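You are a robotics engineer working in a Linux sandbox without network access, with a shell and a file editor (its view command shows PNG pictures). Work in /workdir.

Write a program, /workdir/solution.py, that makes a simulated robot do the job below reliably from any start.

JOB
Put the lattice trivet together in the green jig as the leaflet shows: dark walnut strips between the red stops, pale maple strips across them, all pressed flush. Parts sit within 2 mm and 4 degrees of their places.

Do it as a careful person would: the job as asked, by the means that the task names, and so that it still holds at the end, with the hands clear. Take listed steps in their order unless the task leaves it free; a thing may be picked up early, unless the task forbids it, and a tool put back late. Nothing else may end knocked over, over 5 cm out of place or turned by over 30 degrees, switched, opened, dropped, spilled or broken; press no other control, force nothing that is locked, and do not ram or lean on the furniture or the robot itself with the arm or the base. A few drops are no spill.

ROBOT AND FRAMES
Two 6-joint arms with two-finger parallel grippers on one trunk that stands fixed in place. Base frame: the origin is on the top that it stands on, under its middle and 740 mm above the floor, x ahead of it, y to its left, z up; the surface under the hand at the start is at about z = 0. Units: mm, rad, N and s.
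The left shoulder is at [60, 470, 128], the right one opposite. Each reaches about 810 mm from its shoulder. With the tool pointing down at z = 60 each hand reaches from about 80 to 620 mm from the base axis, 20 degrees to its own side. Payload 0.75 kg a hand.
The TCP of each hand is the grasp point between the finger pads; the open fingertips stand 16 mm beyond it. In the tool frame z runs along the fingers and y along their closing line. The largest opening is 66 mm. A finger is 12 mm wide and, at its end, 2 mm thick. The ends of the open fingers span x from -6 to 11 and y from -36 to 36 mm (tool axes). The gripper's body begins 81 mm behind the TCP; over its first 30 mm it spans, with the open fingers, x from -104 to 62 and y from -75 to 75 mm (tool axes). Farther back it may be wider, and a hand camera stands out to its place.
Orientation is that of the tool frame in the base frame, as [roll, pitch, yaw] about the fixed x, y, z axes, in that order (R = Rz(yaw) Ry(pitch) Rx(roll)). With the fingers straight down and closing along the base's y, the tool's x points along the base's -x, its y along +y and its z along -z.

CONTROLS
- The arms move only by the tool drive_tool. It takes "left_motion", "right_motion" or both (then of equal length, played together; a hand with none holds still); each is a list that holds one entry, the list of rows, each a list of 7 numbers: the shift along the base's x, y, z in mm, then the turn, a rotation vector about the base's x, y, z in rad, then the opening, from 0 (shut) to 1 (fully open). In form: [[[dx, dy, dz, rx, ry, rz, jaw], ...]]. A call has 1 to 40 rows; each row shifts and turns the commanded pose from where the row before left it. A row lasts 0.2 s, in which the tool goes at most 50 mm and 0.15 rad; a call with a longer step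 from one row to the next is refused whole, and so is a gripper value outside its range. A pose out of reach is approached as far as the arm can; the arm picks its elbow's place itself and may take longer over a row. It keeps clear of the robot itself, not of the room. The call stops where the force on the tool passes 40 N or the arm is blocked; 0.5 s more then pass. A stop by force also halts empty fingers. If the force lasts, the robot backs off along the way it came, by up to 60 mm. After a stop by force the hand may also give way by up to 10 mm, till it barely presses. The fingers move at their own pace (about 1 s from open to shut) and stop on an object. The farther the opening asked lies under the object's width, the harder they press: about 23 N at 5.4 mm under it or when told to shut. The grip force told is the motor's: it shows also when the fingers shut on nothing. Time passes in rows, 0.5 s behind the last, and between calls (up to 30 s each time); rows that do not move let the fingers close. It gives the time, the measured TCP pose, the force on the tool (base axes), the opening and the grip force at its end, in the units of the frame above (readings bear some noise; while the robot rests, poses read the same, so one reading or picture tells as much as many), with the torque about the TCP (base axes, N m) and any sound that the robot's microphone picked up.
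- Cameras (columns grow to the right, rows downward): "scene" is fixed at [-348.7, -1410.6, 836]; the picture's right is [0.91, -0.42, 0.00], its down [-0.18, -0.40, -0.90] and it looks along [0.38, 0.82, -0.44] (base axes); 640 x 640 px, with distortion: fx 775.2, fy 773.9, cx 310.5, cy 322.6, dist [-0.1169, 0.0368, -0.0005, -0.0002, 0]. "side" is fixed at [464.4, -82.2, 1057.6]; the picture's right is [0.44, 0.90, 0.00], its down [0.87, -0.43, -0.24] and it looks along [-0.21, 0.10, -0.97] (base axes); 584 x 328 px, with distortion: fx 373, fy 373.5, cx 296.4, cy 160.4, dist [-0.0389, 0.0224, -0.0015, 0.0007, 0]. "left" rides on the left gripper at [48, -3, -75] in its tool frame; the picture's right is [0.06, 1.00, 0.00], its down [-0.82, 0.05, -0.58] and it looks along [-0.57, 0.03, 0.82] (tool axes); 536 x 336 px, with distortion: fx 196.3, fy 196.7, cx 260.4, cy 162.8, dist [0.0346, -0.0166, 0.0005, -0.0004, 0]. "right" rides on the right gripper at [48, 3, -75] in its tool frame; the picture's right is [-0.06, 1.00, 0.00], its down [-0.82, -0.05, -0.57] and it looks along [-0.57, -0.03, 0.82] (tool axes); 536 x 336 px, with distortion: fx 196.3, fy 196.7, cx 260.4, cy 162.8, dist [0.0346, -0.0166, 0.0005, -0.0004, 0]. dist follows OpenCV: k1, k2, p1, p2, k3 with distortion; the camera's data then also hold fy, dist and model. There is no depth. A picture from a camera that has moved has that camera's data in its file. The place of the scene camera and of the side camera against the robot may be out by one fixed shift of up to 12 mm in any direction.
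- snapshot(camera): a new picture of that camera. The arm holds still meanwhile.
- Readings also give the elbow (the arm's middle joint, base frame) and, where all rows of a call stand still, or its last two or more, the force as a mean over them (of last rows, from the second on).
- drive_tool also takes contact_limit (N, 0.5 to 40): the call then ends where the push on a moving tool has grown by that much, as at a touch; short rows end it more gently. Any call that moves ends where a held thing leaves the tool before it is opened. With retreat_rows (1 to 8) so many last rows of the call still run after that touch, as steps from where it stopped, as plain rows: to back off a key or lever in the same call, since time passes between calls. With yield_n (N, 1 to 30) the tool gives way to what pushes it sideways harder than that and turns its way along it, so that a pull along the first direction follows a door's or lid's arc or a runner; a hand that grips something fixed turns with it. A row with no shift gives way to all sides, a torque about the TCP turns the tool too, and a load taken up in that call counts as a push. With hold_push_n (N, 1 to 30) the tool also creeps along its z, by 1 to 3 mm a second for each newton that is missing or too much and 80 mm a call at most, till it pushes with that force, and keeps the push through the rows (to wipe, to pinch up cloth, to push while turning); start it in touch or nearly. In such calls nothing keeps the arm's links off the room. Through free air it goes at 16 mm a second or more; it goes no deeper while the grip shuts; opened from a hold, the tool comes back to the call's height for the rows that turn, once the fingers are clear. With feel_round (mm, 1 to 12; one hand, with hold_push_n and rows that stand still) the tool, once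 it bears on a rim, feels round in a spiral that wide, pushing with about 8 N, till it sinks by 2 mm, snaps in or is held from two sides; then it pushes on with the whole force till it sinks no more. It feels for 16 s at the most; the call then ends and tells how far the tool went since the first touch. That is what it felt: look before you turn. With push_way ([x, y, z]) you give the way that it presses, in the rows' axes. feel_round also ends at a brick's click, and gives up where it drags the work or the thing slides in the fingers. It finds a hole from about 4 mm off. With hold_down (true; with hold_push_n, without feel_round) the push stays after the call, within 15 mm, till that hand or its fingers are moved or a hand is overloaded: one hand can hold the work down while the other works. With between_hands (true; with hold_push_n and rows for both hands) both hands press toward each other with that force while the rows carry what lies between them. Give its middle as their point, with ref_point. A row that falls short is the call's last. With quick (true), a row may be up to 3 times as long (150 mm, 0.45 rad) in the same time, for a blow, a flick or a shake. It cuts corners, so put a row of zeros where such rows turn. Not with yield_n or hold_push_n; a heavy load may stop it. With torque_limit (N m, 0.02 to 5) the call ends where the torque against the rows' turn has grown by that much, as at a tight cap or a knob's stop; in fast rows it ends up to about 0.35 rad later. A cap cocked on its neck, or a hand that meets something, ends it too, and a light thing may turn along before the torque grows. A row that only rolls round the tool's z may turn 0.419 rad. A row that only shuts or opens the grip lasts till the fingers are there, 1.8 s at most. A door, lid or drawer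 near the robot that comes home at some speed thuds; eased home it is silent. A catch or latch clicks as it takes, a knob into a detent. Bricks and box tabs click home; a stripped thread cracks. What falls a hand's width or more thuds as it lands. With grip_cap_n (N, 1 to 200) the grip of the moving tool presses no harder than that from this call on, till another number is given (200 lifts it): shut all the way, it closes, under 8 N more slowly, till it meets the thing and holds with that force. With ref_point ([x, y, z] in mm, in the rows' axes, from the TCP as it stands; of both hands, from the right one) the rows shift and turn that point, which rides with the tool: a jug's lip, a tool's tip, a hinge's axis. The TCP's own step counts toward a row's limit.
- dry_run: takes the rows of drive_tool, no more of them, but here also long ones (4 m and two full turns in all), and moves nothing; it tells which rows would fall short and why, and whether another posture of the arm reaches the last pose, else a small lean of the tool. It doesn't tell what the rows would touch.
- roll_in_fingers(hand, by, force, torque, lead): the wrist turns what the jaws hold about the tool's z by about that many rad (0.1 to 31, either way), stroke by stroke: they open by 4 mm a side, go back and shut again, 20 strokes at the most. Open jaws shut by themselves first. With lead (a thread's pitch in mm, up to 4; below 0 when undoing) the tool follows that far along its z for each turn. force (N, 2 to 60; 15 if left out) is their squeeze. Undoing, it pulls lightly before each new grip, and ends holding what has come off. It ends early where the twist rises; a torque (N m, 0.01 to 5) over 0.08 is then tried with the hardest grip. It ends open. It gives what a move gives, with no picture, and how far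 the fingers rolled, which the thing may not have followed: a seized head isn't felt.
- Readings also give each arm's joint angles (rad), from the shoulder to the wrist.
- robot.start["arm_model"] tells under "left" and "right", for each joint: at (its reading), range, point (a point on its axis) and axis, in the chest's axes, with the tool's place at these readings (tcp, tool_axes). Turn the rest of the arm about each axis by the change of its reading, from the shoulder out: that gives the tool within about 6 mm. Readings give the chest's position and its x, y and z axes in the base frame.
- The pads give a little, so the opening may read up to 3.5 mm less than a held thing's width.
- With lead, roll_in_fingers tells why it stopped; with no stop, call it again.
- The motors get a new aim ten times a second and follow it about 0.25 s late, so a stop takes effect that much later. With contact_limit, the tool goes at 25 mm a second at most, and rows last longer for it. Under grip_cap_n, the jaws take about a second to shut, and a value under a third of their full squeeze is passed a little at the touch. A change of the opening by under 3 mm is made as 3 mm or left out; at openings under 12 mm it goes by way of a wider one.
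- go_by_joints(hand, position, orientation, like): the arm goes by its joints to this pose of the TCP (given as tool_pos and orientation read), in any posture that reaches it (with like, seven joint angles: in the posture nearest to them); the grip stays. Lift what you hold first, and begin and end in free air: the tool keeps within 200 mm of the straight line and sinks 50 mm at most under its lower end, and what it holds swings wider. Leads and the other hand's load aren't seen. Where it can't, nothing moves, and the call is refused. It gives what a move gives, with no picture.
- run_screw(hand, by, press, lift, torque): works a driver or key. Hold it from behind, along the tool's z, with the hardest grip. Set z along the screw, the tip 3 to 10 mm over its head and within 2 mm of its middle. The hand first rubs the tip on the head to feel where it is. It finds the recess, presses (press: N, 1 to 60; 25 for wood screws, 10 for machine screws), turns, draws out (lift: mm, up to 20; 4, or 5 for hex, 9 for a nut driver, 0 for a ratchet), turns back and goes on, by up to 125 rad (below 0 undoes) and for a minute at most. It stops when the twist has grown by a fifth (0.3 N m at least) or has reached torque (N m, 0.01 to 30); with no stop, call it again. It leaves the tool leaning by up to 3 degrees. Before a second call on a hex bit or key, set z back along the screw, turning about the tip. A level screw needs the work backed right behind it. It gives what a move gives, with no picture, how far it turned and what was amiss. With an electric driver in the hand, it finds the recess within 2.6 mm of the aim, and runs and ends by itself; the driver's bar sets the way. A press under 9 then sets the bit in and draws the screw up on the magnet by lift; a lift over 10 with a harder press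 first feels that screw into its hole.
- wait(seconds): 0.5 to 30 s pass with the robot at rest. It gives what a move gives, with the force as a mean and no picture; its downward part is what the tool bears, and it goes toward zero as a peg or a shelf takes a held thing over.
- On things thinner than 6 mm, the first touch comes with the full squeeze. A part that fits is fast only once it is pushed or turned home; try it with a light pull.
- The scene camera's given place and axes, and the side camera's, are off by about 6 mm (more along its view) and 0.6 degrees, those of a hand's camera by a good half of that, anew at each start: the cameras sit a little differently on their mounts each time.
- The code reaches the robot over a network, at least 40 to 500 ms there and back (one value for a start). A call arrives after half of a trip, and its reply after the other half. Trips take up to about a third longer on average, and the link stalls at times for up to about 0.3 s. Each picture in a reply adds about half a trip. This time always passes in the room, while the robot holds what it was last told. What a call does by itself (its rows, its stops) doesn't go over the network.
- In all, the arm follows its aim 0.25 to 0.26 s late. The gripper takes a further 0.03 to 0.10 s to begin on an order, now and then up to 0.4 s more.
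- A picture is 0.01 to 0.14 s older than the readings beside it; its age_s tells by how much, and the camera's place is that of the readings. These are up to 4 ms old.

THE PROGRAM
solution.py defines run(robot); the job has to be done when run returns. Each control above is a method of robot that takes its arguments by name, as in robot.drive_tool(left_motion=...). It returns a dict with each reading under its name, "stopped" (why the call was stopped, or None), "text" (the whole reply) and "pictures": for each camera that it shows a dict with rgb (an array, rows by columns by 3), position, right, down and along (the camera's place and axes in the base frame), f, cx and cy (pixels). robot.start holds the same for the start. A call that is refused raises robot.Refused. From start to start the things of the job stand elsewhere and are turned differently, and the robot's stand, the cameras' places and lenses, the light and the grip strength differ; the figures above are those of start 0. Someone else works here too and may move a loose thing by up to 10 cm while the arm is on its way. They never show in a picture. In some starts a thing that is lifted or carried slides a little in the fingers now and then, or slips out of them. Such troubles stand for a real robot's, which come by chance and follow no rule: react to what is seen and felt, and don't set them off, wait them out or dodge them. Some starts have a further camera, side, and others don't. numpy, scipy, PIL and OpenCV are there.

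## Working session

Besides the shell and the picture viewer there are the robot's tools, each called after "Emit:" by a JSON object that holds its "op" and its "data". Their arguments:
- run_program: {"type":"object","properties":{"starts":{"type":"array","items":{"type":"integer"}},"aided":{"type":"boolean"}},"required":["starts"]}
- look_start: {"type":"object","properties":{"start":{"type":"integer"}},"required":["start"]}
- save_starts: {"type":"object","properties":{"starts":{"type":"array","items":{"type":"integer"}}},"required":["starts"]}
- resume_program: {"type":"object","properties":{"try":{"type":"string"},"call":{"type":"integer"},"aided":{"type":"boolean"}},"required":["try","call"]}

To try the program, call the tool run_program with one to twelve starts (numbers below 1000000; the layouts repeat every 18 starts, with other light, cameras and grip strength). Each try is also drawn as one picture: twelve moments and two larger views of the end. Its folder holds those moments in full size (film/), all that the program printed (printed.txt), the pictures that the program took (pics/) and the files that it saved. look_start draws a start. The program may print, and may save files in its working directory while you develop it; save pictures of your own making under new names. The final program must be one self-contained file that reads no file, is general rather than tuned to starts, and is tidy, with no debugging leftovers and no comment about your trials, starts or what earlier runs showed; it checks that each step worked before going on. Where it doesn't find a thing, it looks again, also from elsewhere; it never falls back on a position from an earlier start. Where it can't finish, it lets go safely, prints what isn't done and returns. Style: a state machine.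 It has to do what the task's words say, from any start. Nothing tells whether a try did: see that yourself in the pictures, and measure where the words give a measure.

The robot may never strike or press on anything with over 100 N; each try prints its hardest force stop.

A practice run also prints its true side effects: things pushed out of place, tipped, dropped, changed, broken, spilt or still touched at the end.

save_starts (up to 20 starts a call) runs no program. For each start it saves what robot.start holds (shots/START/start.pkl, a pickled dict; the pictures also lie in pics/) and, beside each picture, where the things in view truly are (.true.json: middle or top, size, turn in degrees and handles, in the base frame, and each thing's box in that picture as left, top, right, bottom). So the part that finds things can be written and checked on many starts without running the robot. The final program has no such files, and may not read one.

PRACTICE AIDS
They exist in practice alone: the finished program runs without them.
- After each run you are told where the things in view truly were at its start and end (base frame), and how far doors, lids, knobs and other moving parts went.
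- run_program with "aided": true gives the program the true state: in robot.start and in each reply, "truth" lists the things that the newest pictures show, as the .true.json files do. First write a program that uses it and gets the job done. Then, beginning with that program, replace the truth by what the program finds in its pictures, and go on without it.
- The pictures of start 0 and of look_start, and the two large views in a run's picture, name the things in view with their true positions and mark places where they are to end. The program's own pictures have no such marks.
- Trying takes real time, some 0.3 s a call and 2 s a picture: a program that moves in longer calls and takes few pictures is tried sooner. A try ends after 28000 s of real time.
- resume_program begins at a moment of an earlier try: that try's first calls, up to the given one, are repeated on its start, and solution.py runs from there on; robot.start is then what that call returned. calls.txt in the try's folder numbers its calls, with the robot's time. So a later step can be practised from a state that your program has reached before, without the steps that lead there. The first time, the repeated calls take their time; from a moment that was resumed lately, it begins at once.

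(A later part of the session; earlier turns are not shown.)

View /workdir/tmp/a.png

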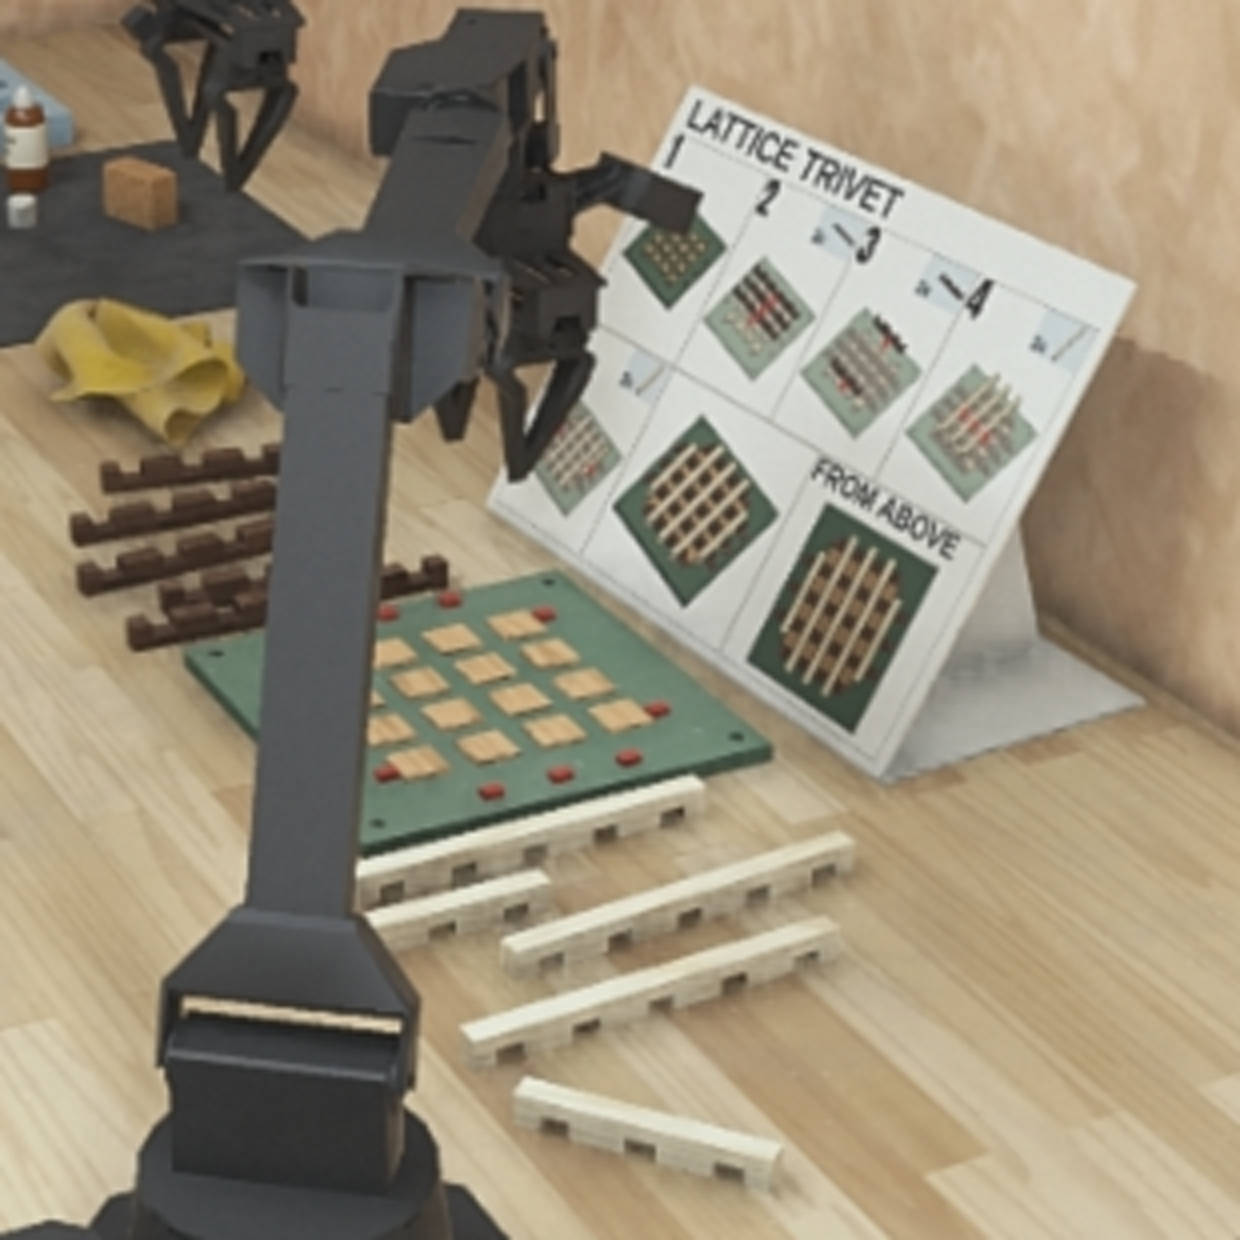

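View /workdir/tmp/b.png

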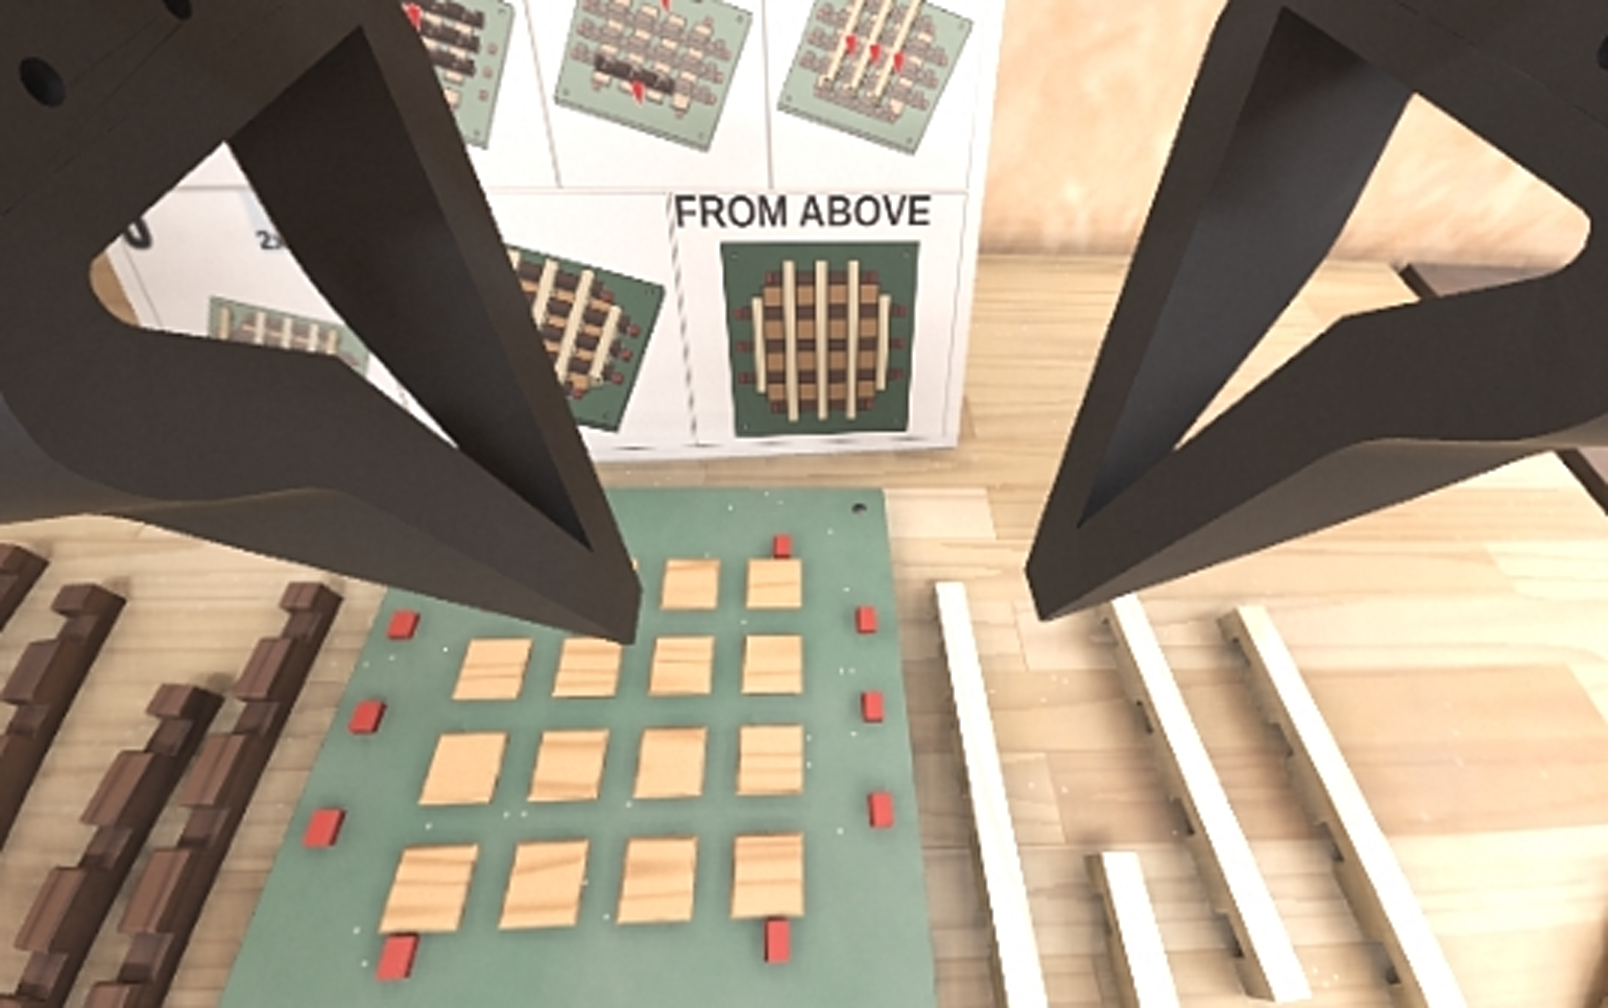

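```bash
cd /workdir; python3 -c "
import pickle, cv2, numpy as np, json
for cam in ['right','left','side']:
  ims=[]
  for s in range(18):
    d=pickle.load(open(f'shots/{s}/start.pkl','rb'))
    im=d['pictures'][cam]['rgb'][:,:,::-1]
    if cam!='side': im=im[::-1,::-1]
    print(s,cam,im.shape,d['pictures'][cam]['f'],d['pictures'][cam]['position'].round(), d['pictures'][cam]['dist'])
    im=cv2.resize(im,(480,300),interpolation=cv2.INTER_AREA).copy()
    cv2.putText(im,str(s),(5,20),0,0.7,(0,0,255),2)
    ims.append(im)
  ims+= [ims[0]*0]*2
  cv2.imwrite(f'tmp/all_{cam}.png',np.vstack([np.hstack(ims[i*4:i*4+4]) for i in range(5)]))
"
```

```text
0 right (336, 536, 3) 196.3 [292. -88. 285.] [ 0.0346 -0.0166  0.0005 -0.0004  0.    ]
1 right (336, 536, 3) 196.3 [ 280. -125.  286.] [ 0.0346 -0.0166  0.0005 -0.0004  0.    ]
2 right (336, 536, 3) 196.3 [ 284. -113.  327.] [ 0.0346 -0.0166  0.0005 -0.0004  0.    ]
3 right (336, 536, 3) 196.3 [ 317. -200.  287.] [ 0.0346 -0.0166  0.0005 -0.0004  0.    ]
4 right (336, 536, 3) 196.3 [ 318. -370.  358.] [ 0.0346 -0.0166  0.0005 -0.0004  0.    ]
5 right (336, 536, 3) 196.3 [300. -55. 307.] [ 0.0346 -0.0166  0.0005 -0.0004  0.    ]
6 right (336, 536, 3) 196.3 [ 269. -152.  287.] [ 0.0346 -0.0166  0.0005 -0.0004  0.    ]
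7 right (336, 536, 3) 196.3 [240. -11. 284.] [ 0.0346 -0.0166  0.0005 -0.0004  0.    ]
8 right (336, 536, 3) 196.3 [295. -72. 285.] [ 0.0346 -0.0166  0.0005 -0.0004  0.    ]
9 right (336, 536, 3) 196.3 [ 265. -162.  310.] [ 0.0346 -0.0166  0.0005 -0.0004  0.    ]
10 right (336, 536, 3) 196.3 [ 249. -190.  359.] [ 0.0346 -0.0166  0.0005 -0.0004  0.    ]
11 right (336, 536, 3) 196.3 [ 280. -128.  327.] [ 0.0346 -0.0166  0.0005 -0.0004  0.    ]
12 right (336, 536, 3) 196.3 [ 277. -132.  311.] [ 0.0346 -0.0166  0.0005 -0.0004  0.    ]
13 right (336, 536, 3) 196.3 [299. -61. 284.] [ 0.0346 -0.0166  0.0005 -0.0004  0.    ]
14 right (336, 536, 3) 196.3 [ 281. -122.  285.] [ 0.0346 -0.0166  0.0005 -0.0004  0.    ]
15 right (336, 536, 3) 196.3 [ 318. -198.  286.] [ 0.0346 -0.0166  0.0005 -0.0004  0.    ]
16 right (336, 536, 3) 196.3 [ 253. -184.  377.] [ 0.0346 -0.0166  0.0005 -0.0004  0.    ]
17 right (336, 536, 3) 196.3 [301. -50. 285.] [ 0.0346 -0.0166  0.0005 -0.0004  0.    ]
0 left (336, 536, 3) 196.3 [288. 246. 338.] [ 0.0346 -0.0166  0.0005 -0.0004  0.    ]
1 left (336, 536, 3) 196.3 [330. 248. 287.] [ 0.0346 -0.0166  0.0005 -0.0004  0.    ]
2 left (336, 536, 3) 196.3 [325. 186. 286.] [ 0.0346 -0.0166  0.0005 -0.0004  0.    ]
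3 left (336, 536, 3) 196.3 [237.  44. 335.] [ 0.0346 -0.0166  0.0005 -0.0004  0.    ]
4 left (336, 536, 3) 196.3 [302.  44. 284.] [ 0.0346 -0.0166  0.0005 -0.0004  0.    ]
5 left (336, 536, 3) 196.3 [400. 340. 286.] [ 0.0346 -0.0166  0.0005 -0.0004  0.    ]
6 left (336, 536, 3) 196.3 [286. 111. 285.] [ 0.0346 -0.0166  0.0005 -0.0004  0.    ]
7 left (336, 536, 3) 196.3 [309. 298. 360.] [ 0.0346 -0.0166  0.0005 -0.0004  0.    ]
8 left (336, 536, 3) 196.3 [226. 223. 393.] [ 0.0346 -0.0166  0.0005 -0.0004  0.    ]
9 left (336, 536, 3) 196.3 [321. 194. 286.] [ 0.0346 -0.0166  0.0005 -0.0004  0.    ]
10 left (336, 536, 3) 196.3 [296.  78. 285.] [ 0.0346 -0.0166  0.0005 -0.0004  0.    ]
11 left (336, 536, 3) 196.3 [333. 170. 286.] [ 0.0346 -0.0166  0.0005 -0.0004  0.    ]
12 left (336, 536, 3) 196.3 [287. 113. 329.] [ 0.0346 -0.0166  0.0005 -0.0004  0.    ]
13 left (336, 536, 3) 196.3 [271. 148. 309.] [ 0.0346 -0.0166  0.0005 -0.0004  0.    ]
14 left (336, 536, 3) 196.3 [284. 120. 285.] [ 0.0346 -0.0166  0.0005 -0.0004  0.    ]
15 left (336, 536, 3) 196.3 [332. 171. 286.] [ 0.0346 -0.0166  0.0005 -0.0004  0.    ]
16 left (336, 536, 3) 196.3 [292.  91. 285.] [ 0.0346 -0.0166  0.0005 -0.0004  0.    ]
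17 left (336, 536, 3) 196.3 [301. 283. 288.] [ 0.0346 -0.0166  0.0005 -0.0004  0.    ]
0 side (328, 584, 3) 373.0 [ 464.  -82. 1058.] [-0.0389  0.0224 -0.0015  0.0007  0.    ]
1 side (328, 584, 3) 430.2 [-37.  -5. 968.] [-0.0389  0.0224 -0.0015  0.0007  0.    ]
2 side (328, 584, 3) 430.2 [  42.  -41. 1108.] [-0.0389  0.0224 -0.0015  0.0007  0.    ]
3 side (328, 584, 3) 430.2 [-176. -101. 1382.] [-0.0389  0.0224 -0.0015  0.0007  0.    ]
4 side (328, 584, 3) 394.8 [ -75.  -90. 1036.] [-0.0389  0.0224 -0.0015  0.0007  0.    ]
5 side (328, 584, 3) 374.4 [  50. -173. 1039.] [-0.0389  0.0224 -0.0015  0.0007  0.    ]
6 side (328, 584, 3) 380.1 [  18. -294. 1009.] [-0.0389  0.0224 -0.0015  0.0007  0.    ]
7 side (328, 584, 3) 310.7 [ 116. -282. 1030.] [-0.0389  0.0224 -0.0015  0.0007  0.    ]
8 side (328, 584, 3) 319.2 [ 432.  -42. 1056.] [-0.0389  0.0224 -0.0015  0.0007  0.    ]
9 side (328, 584, 3) 398.8 [  42. -206. 1034.] [-0.0389  0.0224 -0.0015  0.0007  0.    ]
10 side (328, 584, 3) 430.2 [-140. -337. 1360.] [-0.0389  0.0224 -0.0015  0.0007  0.    ]
11 side (328, 584, 3) 430.2 [-180.   26. 1433.] [-0.0389  0.0224 -0.0015  0.0007  0.    ]
12 side (328, 584, 3) 402.6 [  46. -157. 1053.] [-0.0389  0.0224 -0.0015  0.0007  0.    ]
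13 side (328, 584, 3) 323.3 [ 194. -101. 1070.] [-0.0389  0.0224 -0.0015  0.0007  0.    ]
14 side (328, 584, 3) 367.7 [  11.  -91. 1079.] [-0.0389  0.0224 -0.0015  0.0007  0.    ]
15 side (328, 584, 3) 382.4 [-101.  145. 1001.] [-0.0389  0.0224 -0.0015  0.0007  0.    ]
16 side (328, 584, 3) 430.2 [ -86. -444. 1378.] [-0.0389  0.0224 -0.0015  0.0007  0.    ]
17 side (328, 584, 3) 373.8 [-115. -110. 1062.] [-0.0389  0.0224 -0.0015  0.0007  0.    ]
```

View /workdir/tmp/all_right.png

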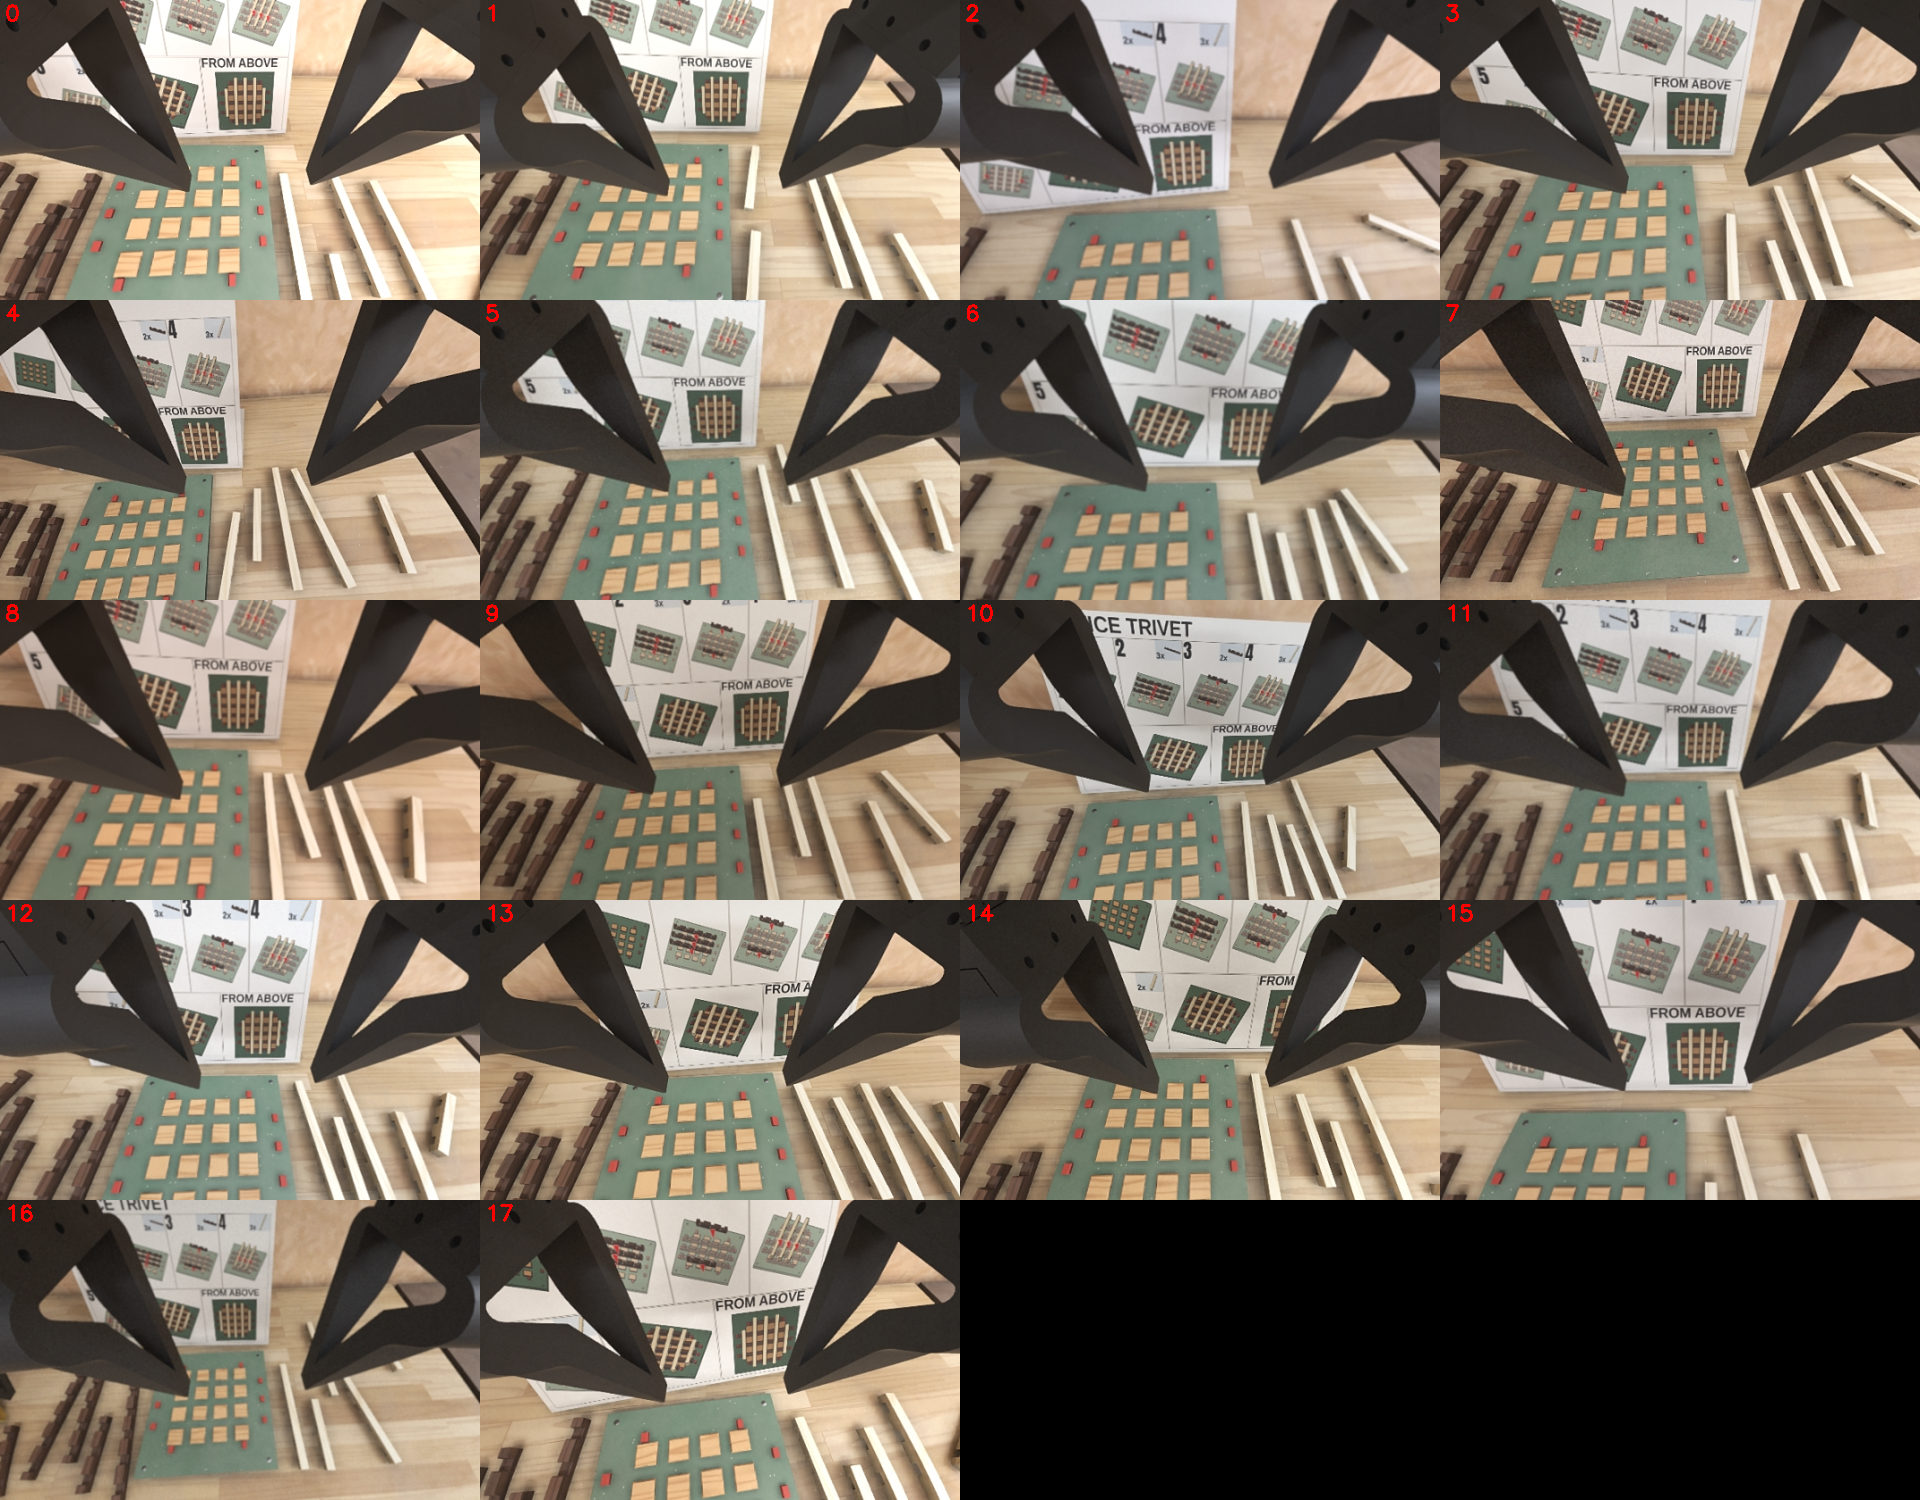

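View /workdir/tmp/all_side.png

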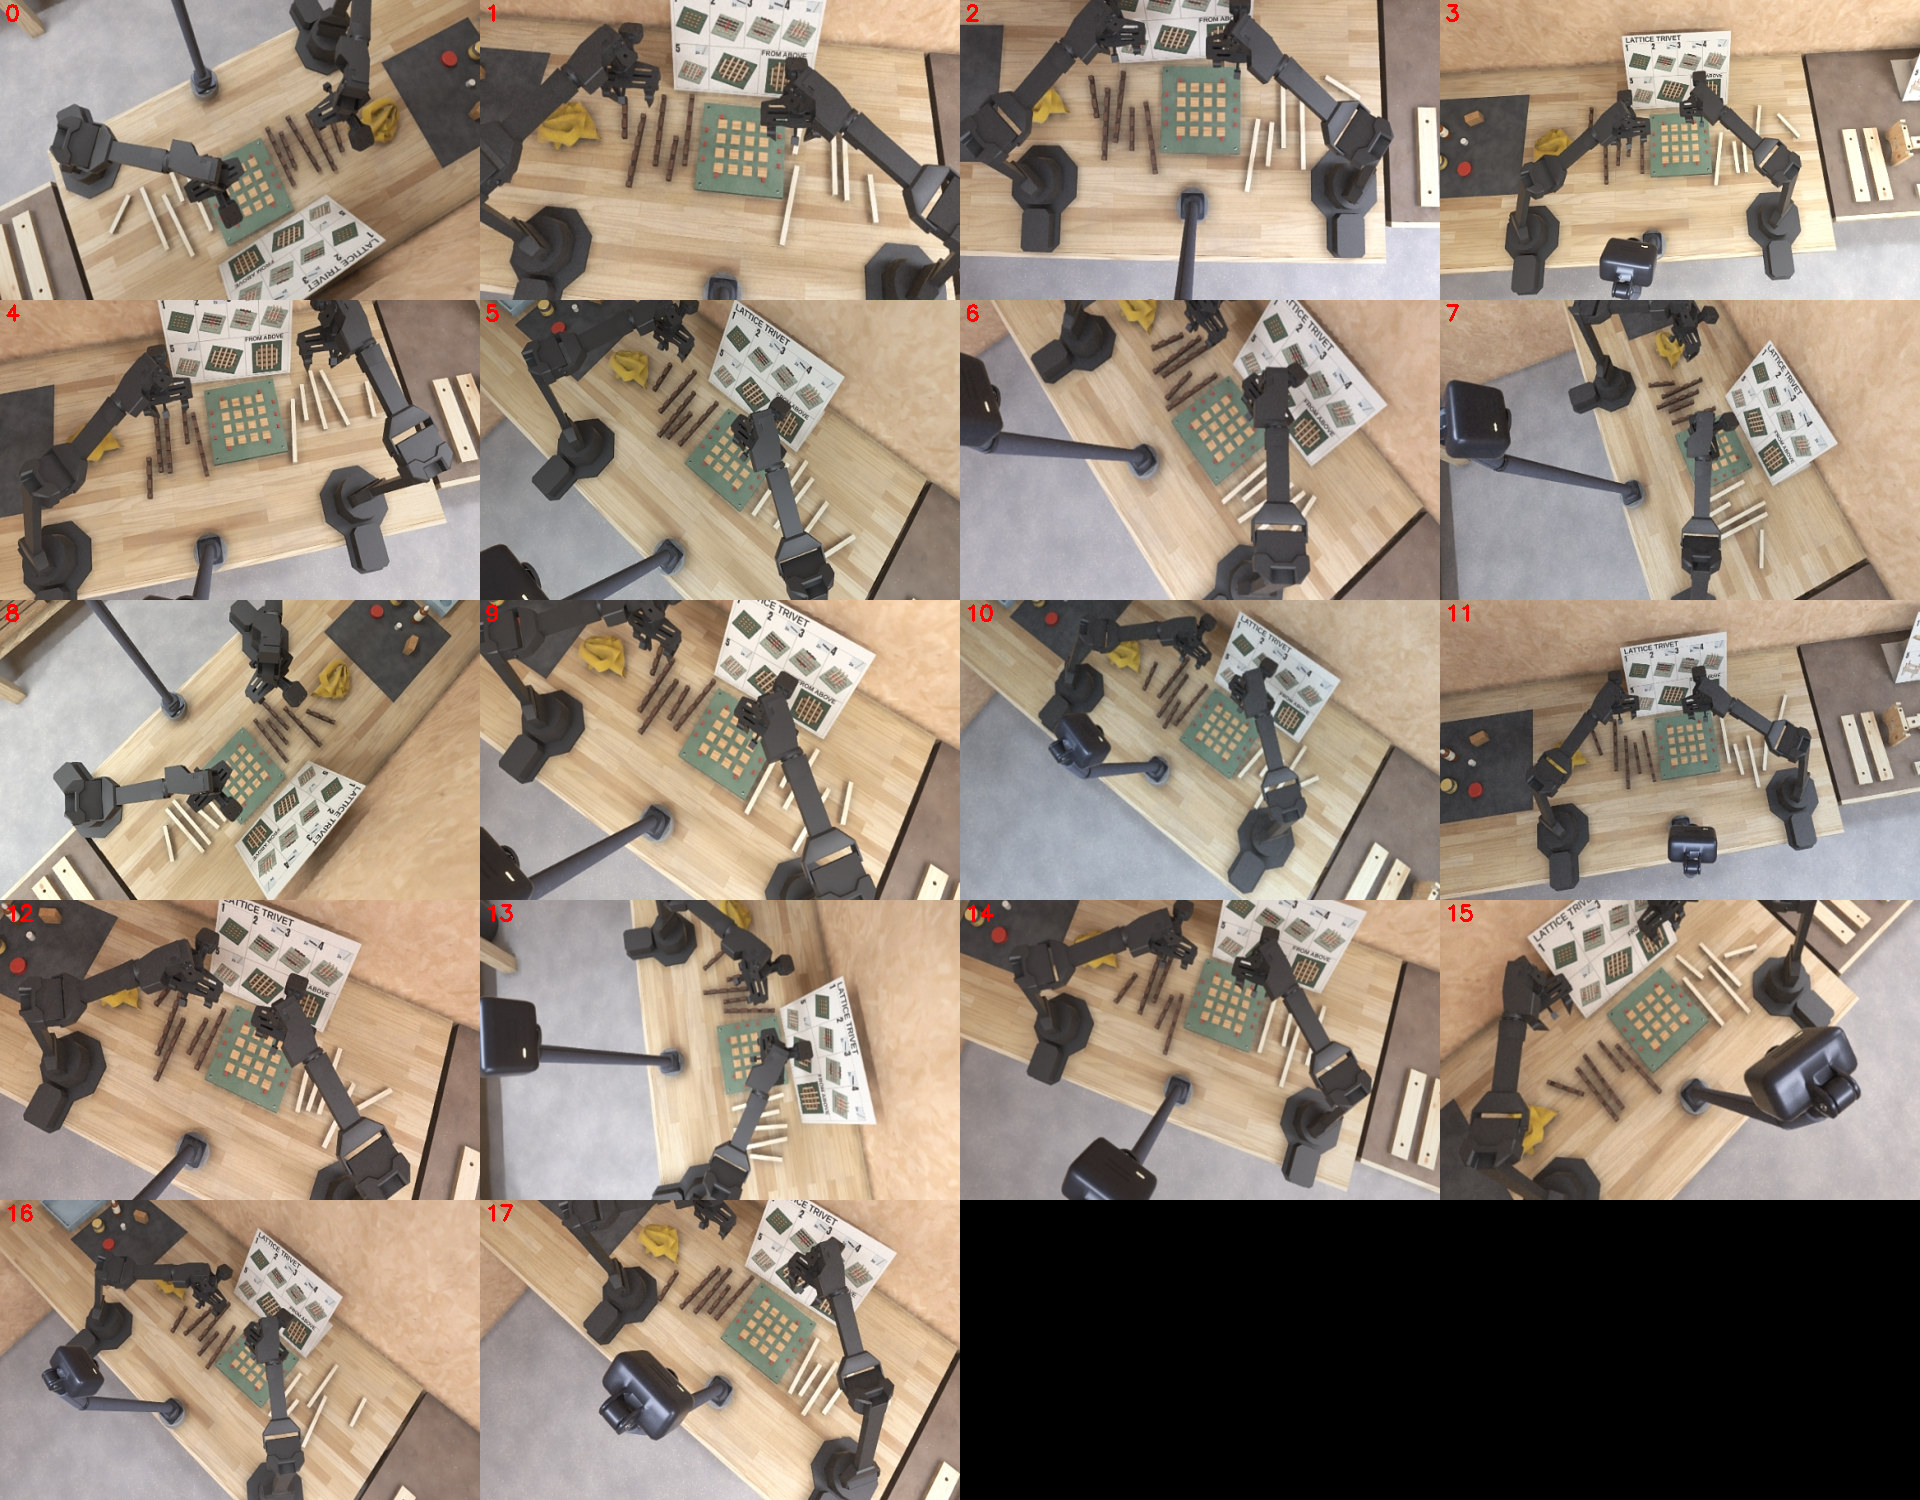

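```bash
cd /workdir; python3 -c "
import pickle, cv2, numpy as np, json
from scipy.spatial.transform import Rotation as Ro
np.set_printoptions(precision=3,suppress=True)
for s in [0,4,9]:
  d=pickle.load(open(f'shots/{s}/start.pkl','rb'))
  for h in ['left','right']:
    m=d['arm_model'][h]
    P=np.array(m['point']);A=np.array(m['axis']);q=np.array(m['at']); T=np.array(m['tcp']); Rt=np.array(m['tool_axes'])
    P=P.copy();A=A.copy()
    for j in range(7):
        if np.linalg.norm(A[j])==0: continue
        R=Ro.from_rotvec(-q[j]*A[j]/np.linalg.norm(A[j])).as_matrix()
        P[j+1:]=(P[j+1:]-P[j])@R.T+P[j]; A[j+1:]=A[j+1:]@R.T; T=R@(T-P[j])+P[j]; Rt=Rt@R.T
    if s==0: print(h,P,A,T,Rt,sep='\n')
    else: print(T)
"
cat > solution.py <<'EOF'
import numpy as np, pickle
from scipy.spatial.transform import Rotation as Ro
DOWN=np.array([[-1,0,0],[0,1,0],[0,0,-1.]])
def pose(r,h): return np.array(r[h+'_tool_pos']), Ro.from_euler('xyz',r[h+'_orientation']).as_matrix()
def run(robot):
    log=[]
    cmd={h:pose(robot.start,h) for h in ('left','right')}
    def go(h,p,yaw=0,jaw=1,R=None,step=30,**kw):
        if R is None: R=Ro.from_euler('z',yaw,degrees=True).as_matrix()@DOWN
        p0,R0=cmd[h]; d=np.array(p,float)-p0; w=Ro.from_matrix(R@R0.T).as_rotvec()
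        n=int(max(1,np.ceil(np.linalg.norm(d)/step),np.ceil(np.linalg.norm(w)/0.12)))
        rows=[[*map(float,d/n),*map(float,w/n),jaw]]*n
        r=robot.drive_tool(**{h+'_motion':[rows]},**kw)
        cmd[h]=(np.array(p,float),R)
        pm,Rm=pose(r,h)
        print(h,'t',r['time'],'cmd',p,yaw,'err',(pm-p).round(1),np.degrees(Ro.from_matrix(Rm@R.T).as_rotvec()).round(2),r[h+'_ft_force'],r['stopped'],list(r['pictures']))
        return r
    def snap(c):
        r=robot.snapshot(camera=c); log.append(r); print('snap',r['time'],list(r['pictures'])); return r
    r=go('right',[280,-20,200]); print(r['text']); r=snap('right'); print(r['text']); print(r.get('truth'))
    go('right',[300,-20,140]); snap('right')
    go('right',[300,-20,80]); snap('right')
    go('right',[300,-20,55]); snap('right')
    go('right',[300,-20,55],jaw=0.22); snap('right')
    go('right',[300,-20,55],jaw=0.0); snap('right')
    go('right',[380,-60,60]); snap('right')
    go('right',[340,-60,100],90); snap('right')
    go('right',[340,-20,60],90); snap('right')
    go('right',[340,60,60],90); snap('right')
    go('right',[340,-120,100],90); 
    go('right',[300,-200,100],0); snap('right')
    go('right',[300,-174,60],0); snap('right')
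    go('right',[300,-250,70],60); snap('right')
    go('right',[300,-300,200],0); snap('right')
    go('left',[300,200,200]); snap('left')
    go('left',[300,200,100]); snap('left')
    go('left',[300,139,60]); snap('left')
    go('left',[330,220,70],-90); snap('left')
    go('left',[330,60,100],-90); snap('left')
    go('left',[300,0,140],0); snap('left')
    for i in range(12): go('left',[300+0.5*i,0,140],0)
    for i in range(12): go('left',[306-0.5*i,0,140],0)
    snap('side'); snap('scene')
    pickle.dump(log,open('log.pkl','wb'))
EOF
```

```text
left
[[ 60.    470.    -48.   ]
 [ 60.    470.      0.   ]
 [ 60.    470.      0.   ]
 [119.533 470.043 300.012]
 [119.512 470.057 500.036]
 [119.547 470.032 600.003]
 [119.531 469.944 704.721]]
[[ 0.  0. -1.]
 [-0.  1.  0.]
 [ 0.  0.  0.]
 [-0.  1.  0.]
 [ 0. -0. -1.]
 [-0.  1. -0.]
 [ 0.  0. -1.]]
[119.408 469.985 799.736]
[[ 1.    -0.001  0.001]
 [ 0.001  1.    -0.   ]
 [-0.001  0.     1.   ]]
right
[[  60.    -470.     -48.   ]
 [  60.    -470.       0.   ]
 [  60.    -470.       0.   ]
 [ 119.555 -470.053  299.995]
 [ 119.544 -470.037  499.995]
 [ 119.49  -469.959  600.01 ]
 [ 119.504 -470.037  704.831]]
[[ 0.  0.  1.]
 [-0.  1.  0.]
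 [ 0.  0.  0.]
 [-0.  1.  0.]
 [ 0. -0.  1.]
 [ 0.  1.  0.]
 [ 0.  0.  1.]]
[ 119.469 -470.047  799.749]
[[ 1.     0.001  0.001]
 [-0.001  1.    -0.   ]
 [-0.001 -0.     1.   ]]
[119.511 469.956 799.73 ]
[ 119.385 -470.027  799.851]
[119.464 469.95  799.744]
[ 119.467 -470.062  799.815]
```

Emit:
{"op": "run_program", "data": {"starts": [0], "aided": true}}

```text
start 0: the program crashed; ended at 2 s after 2 calls; force stops 0; side effects: none; picture: runs/002_start0/film.png
truly, at the start (base frame, mm): long walnut strip middle [330.0, 139.0, 9.0], turned 0.0 degrees; long walnut strip middle [330.0, 232.0, 9.0], turned 5.0 degrees; long walnut strip middle [351.0, 292.0, 9.0], turned -1.0 degrees; short walnut strip middle [324.0, 174.0, 9.0], turned -3.0 degrees; short walnut strip middle [354.0, 354.0, 9.0], turned -9.0 degrees; long maple strip middle [328.0, -174.0, 9.0], turned 1.0 degrees; long maple strip middle [368.0, -265.0, 9.0], turned 5.0 degrees; long maple strip middle [314.0, -329.0, 9.0], turned 2.0 degrees; short maple strip middle [250.0, -223.0, 9.0], turned -180.0 degrees; short maple strip middle [253.0, -429.0, 9.0], turned 129.0 degrees; leaflet middle [616.0, 21.0, 133.0], turned -86.0 degrees; buffing cloth middle [390.0, 515.0, 21.0], its own corners [[401.0, 512.0, 1.0], [413.0, 589.0, 1.0], [316.0, 529.0, 1.0], [355.0, 395.0, 10.0]], 19% lying open
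truly, at the end (base frame, mm): long walnut strip middle [330.0, 139.0, 9.0], turned 0.0 degrees; long walnut strip middle [330.0, 232.0, 9.0], turned 5.0 degrees; long walnut strip middle [351.0, 292.0, 9.0], turned -1.0 degrees; short walnut strip middle [324.0, 174.0, 9.0], turned -3.0 degrees; short walnut strip middle [354.0, 354.0, 9.0], turned -9.0 degrees; long maple strip middle [328.0, -174.0, 9.0], turned 1.0 degrees; long maple strip middle [368.0, -265.0, 9.0], turned 5.0 degrees; long maple strip middle [314.0, -329.0, 9.0], turned 2.0 degrees; short maple strip middle [250.0, -223.0, 9.0], turned -180.0 degrees; short maple strip middle [253.0, -429.0, 9.0], turned 129.0 degrees; leaflet middle [616.0, 21.0, 133.0], turned -86.0 degrees; buffing cloth middle [390.0, 515.0, 21.0], its own corners [[401.0, 512.0, 1.0], [413.0, 589.0, 1.0], [316.0, 529.0, 1.0], [355.0, 395.0, 10.0]], 19% lying open
right t 1.4 cmd [280, -20, 200] 0 err [-0.1 -2.7  1.5] [-0.26  0.11  0.26] [-5.0, -9.9, -3.9] None []
time: 1.4
left_tool_pos: [335.4, 249.9, 262.6]
left_orientation: [3.131, -0.014, 3.138]
left_ft_force: [-0.3, 0.2, -1.1]
left_ft_torque: [-0.01, -0.11, 0.03]
left_width: 66.1
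left_finger_force: 0.0
left_joint angles: [0.674, -0.005, 0.0, 1.463, 0.002, 1.703, 0.67]
left_elbow: [105.0, 434.0, 428.0]
right_tool_pos: [279.9, -22.7, 201.5]
right_orientation: [-3.137, -0.002, -3.137]
right_ft_force: [-5.0, -9.9, -3.9]
right_ft_torque: [0.07, -0.09, 0.09]
right_width: 66.1
right_finger_force: 0.0
right_joint angles: [1.114, 0.527, 0.0, 0.897, 0.0, 1.721, 1.108]
right_elbow: [149.0, -287.9, 357.1]
right joints allow a turn about the tool's z of: [1.92, -4.014]
chest position: [-0.1, 0.1, 128.0]
chest axes: [[1.0, 0.0, 0.0], [0.0, 1.0, 0.0], [0.0, 0.0, 1.0]]
Traceback (most recent call last):
  File "solution.py", line 20, in run
    r=go('right',[280,-20,200]); print(r['text']); r=snap('right'); print(r['text']); print(r.get('truth'))
                                                     ~~~~^^^^^^^^^
  File "solution.py", line 19, in snap
    r=robot.snapshot(camera=c); log.append(r); print('snap',r['time'],list(r['pictures'])); return r
                                                            ~^^^^^^^^
KeyError: 'time'
```

```bash
cd /workdir; ls
```

```text
pics
runs
shots
solution.py
start0
tmp
```

```bash
cd /workdir; sed -i "s/r=robot.snapshot(camera=c); log.append(r); print('snap',r\['time'\],list(r\['pictures'\]))/r=robot.snapshot(camera=c); log.append((last[0],r)); print('snap',list(r))/; s/    log=\[\]/    log=[]; last=[None]/; s/        cmd\[h\]=(np.array(p,float),R)/        cmd[h]=(np.array(p,float),R); last[0]=r/; s/r=go('right',\[280,-20,200\]); print(r\['text'\]);/r=go('right',[280,-20,200]);/; s/; print(r.get('truth'))//" solution.py
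```

```text
(no output)
```

Emit:
{"op": "run_program", "data": {"starts": [0], "aided": true}}

```text
start 0: the program ran to its end; ended at 66 s after 67 calls; force stops 0; side effects: none; picture: runs/003_start0/film.png
truly, at the start (base frame, mm): long walnut strip middle [330.0, 139.0, 9.0], turned 0.0 degrees; long walnut strip middle [330.0, 232.0, 9.0], turned 5.0 degrees; long walnut strip middle [351.0, 292.0, 9.0], turned -1.0 degrees; short walnut strip middle [324.0, 174.0, 9.0], turned -3.0 degrees; short walnut strip middle [354.0, 354.0, 9.0], turned -9.0 degrees; long maple strip middle [328.0, -174.0, 9.0], turned 1.0 degrees; long maple strip middle [368.0, -265.0, 9.0], turned 5.0 degrees; long maple strip middle [314.0, -329.0, 9.0], turned 2.0 degrees; short maple strip middle [250.0, -223.0, 9.0], turned -180.0 degrees; short maple strip middle [253.0, -429.0, 9.0], turned 129.0 degrees; leaflet middle [616.0, 21.0, 133.0], turned -86.0 degrees; buffing cloth middle [390.0, 515.0, 21.0], its own corners [[401.0, 512.0, 1.0], [413.0, 589.0, 1.0], [316.0, 529.0, 1.0], [355.0, 395.0, 10.0]], 19% lying open
truly, at the end (base frame, mm): long walnut strip middle [330.0, 139.0, 9.0], turned 0.0 degrees; long walnut strip middle [330.0, 232.0, 9.0], turned 5.0 degrees; long walnut strip middle [351.0, 292.0, 9.0], turned -1.0 degrees; short walnut strip middle [324.0, 174.0, 9.0], turned -3.0 degrees; short walnut strip middle [354.0, 354.0, 9.0], turned -9.0 degrees; long maple strip middle [328.0, -174.0, 9.0], turned 1.0 degrees; long maple strip middle [368.0, -265.0, 9.0], turned 5.0 degrees; long maple strip middle [314.0, -329.0, 9.0], turned 2.0 degrees; short maple strip middle [250.0, -223.0, 9.0], turned -180.0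 degrees; short maple strip middle [253.0, -429.0, 9.0], turned 129.0 degrees; leaflet middle [616.0, 21.0, 133.0], turned -86.0 degrees
rr [-0.3  4.1 -3. ] [ 0.38 -0.29 -0.43] [-2.9, 6.5, -1.2] None []
left t 46.2 cmd [300.5, 0, 140] 0 err [-0.8  4.  -3. ] [ 0.38 -0.29 -0.43] [-2.7, 7.8, -0.4] None []
left t 47.1 cmd [301.0, 0, 140] 0 err [-1.2  3.4 -2.8] [ 0.38 -0.29 -0.43] [-5.5, 10.7, -3.6] None []
left t 48.0 cmd [301.5, 0, 140] 0 err [-1.7  3.3 -2.8] [ 0.32 -0.4  -0.38] [-5.5, 10.2, -3.3] None []
left t 48.9 cmd [302.0, 0, 140] 0 err [-2.1  3.2 -2.7] [ 0.32 -0.4  -0.38] [-5.5, 11.3, -2.9] None []
left t 49.8 cmd [302.5, 0, 140] 0 err [-2.6  3.1 -2.7] [ 0.32 -0.4  -0.38] [-5.2, 10.4, -2.4] None []
left t 50.7 cmd [303.0, 0, 140] 0 err [-2.3  2.2 -2.4] [ 0.32 -0.4  -0.38] [-6.2, 10.8, -2.9] None []
left t 51.5 cmd [303.5, 0, 140] 0 err [-2.7  2.1 -2.4] [ 0.32 -0.4  -0.38] [-5.6, 11.2, -2.7] None []
left t 52.4 cmd [304.0, 0, 140] 0 err [-3.   1.7 -2.6] [ 0.32 -0.4  -0.38] [-6.5, 11.6, -2.4] None []
left t 53.3 cmd [304.5, 0, 140] 0 err [-3.4  1.7 -2.6] [ 0.32 -0.4  -0.32] [-6.3, 9.9, -3.0] None []
left t 54.2 cmd [305.0, 0, 140] 0 err [-3.8  1.6 -2.6] [ 0.32 -0.4  -0.32] [-5.4, 8.9, -2.6] None []
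left t 55.1 cmd [305.5, 0, 140] 0 err [-4.3  1.7 -2.6] [ 0.32 -0.4  -0.32] [-5.6, 11.4, -2.5] None []
left t 56.0 cmd [306.0, 0, 140] 0 err [-4.4  0.8 -2.5] [ 0.32 -0.4  -0.38] [-6.3, 11.2, -3.4] None []
left t 56.9 cmd [305.5, 0, 140] 0 err [-3.8  0.8 -2.4] [ 0.32 -0.4  -0.38] [-4.8, 9.0, -1.4] None []
left t 57.7 cmd [305.0, 0, 140] 0 err [-3.2  0.7 -2.4] [ 0.32 -0.4  -0.38] [-5.9, 9.4, -2.4] None []
left t 58.6 cmd [304.5, 0, 140] 0 err [-2.6  0.7 -2.4] [ 0.32 -0.4  -0.38] [-2.3, 3.9, -0.4] None []
left t 59.5 cmd [304.0, 0, 140] 0 err [-2.1  0.7 -2.5] [ 0.32 -0.4  -0.38] [-3.2, 3.9, 0.0] None []
left t 60.4 cmd [303.5, 0, 140] 0 err [-1.1  0.4 -2.5] [ 0.2  -0.4  -0.38] [1.5, -2.8, 1.6] None []
left t 61.3 cmd [303.0, 0, 140] 0 err [-0.6  0.4 -3. ] [ 0.2  -0.4  -0.38] [2.6, -5.4, 2.5] None []
left t 62.1 cmd [302.5, 0, 140] 0 err [-0.2  0.5 -3.3] [ 0.2  -0.4  -0.32] [3.2, -4.4, 2.2] None []
left t 63.0 cmd [302.0, 0, 140] 0 err [ 0.3  0.6 -4.4] [ 0.2  -0.4  -0.32] [2.5, -5.6, 2.4] None []
left t 63.9 cmd [301.5, 0, 140] 0 err [ 0.7  0.7 -4.6] [ 0.32 -0.4  -0.32] [2.2, -4.9, 1.8] None []
left t 64.8 cmd [301.0, 0, 140] 0 err [ 0.6  1.5 -6.2] [ 0.49 -0.29 -0.38] [3.9, -7.8, 2.5] None []
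left t 65.7 cmd [300.5, 0, 140] 0 err [ 1.   1.6 -6.4] [ 0.49 -0.23 -0.38] [4.0, -7.1, 1.5] None []
snap ['stopped', 'text', 'taken', 'truth', 'pictures']
snap ['stopped', 'text', 'taken', 'truth', 'pictures']
```

```bash
cd /workdir; ls runs/* runs/*/pics
```

```text
runs/002_start0:
calls.txt
film
film.png
pics
printed.txt
solution.py

runs/002_start0/pics:
000_left.json
000_left.png
000_right.json
000_right.png
000_scene.json
000_scene.png
000_side.json
000_side.png
002_right.json
002_right.png

runs/003_start0:
calls.txt
film
film.png
log.pkl
pics
printed.txt
solution.py

runs/003_start0/pics:
000_left.json
000_left.png
000_right.json
000_right.png
000_scene.json
000_scene.png
000_side.json
000_side.png
002_right.json
002_right.png
004_right.json
004_right.png
006_right.json
006_right.png
009_right.json
009_right.png
011_right.json
011_right.png
013_right.json
013_right.png
015_right.json
015_right.png
018_right.json
018_right.png
020_right.json
020_right.png
022_right.json
022_right.png
026_right.json
026_right.png
028_right.json
028_right.png
031_right.json
031_right.png
033_right.json
033_right.png
035_left.json
035_left.png
038_left.json
038_left.png
040_left.json
040_left.png
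043_left.json
043_left.png
045_left.json
045_left.png
048_left.json
048_left.png
077_side.json
077_side.png
078_scene.json
078_scene.png
```

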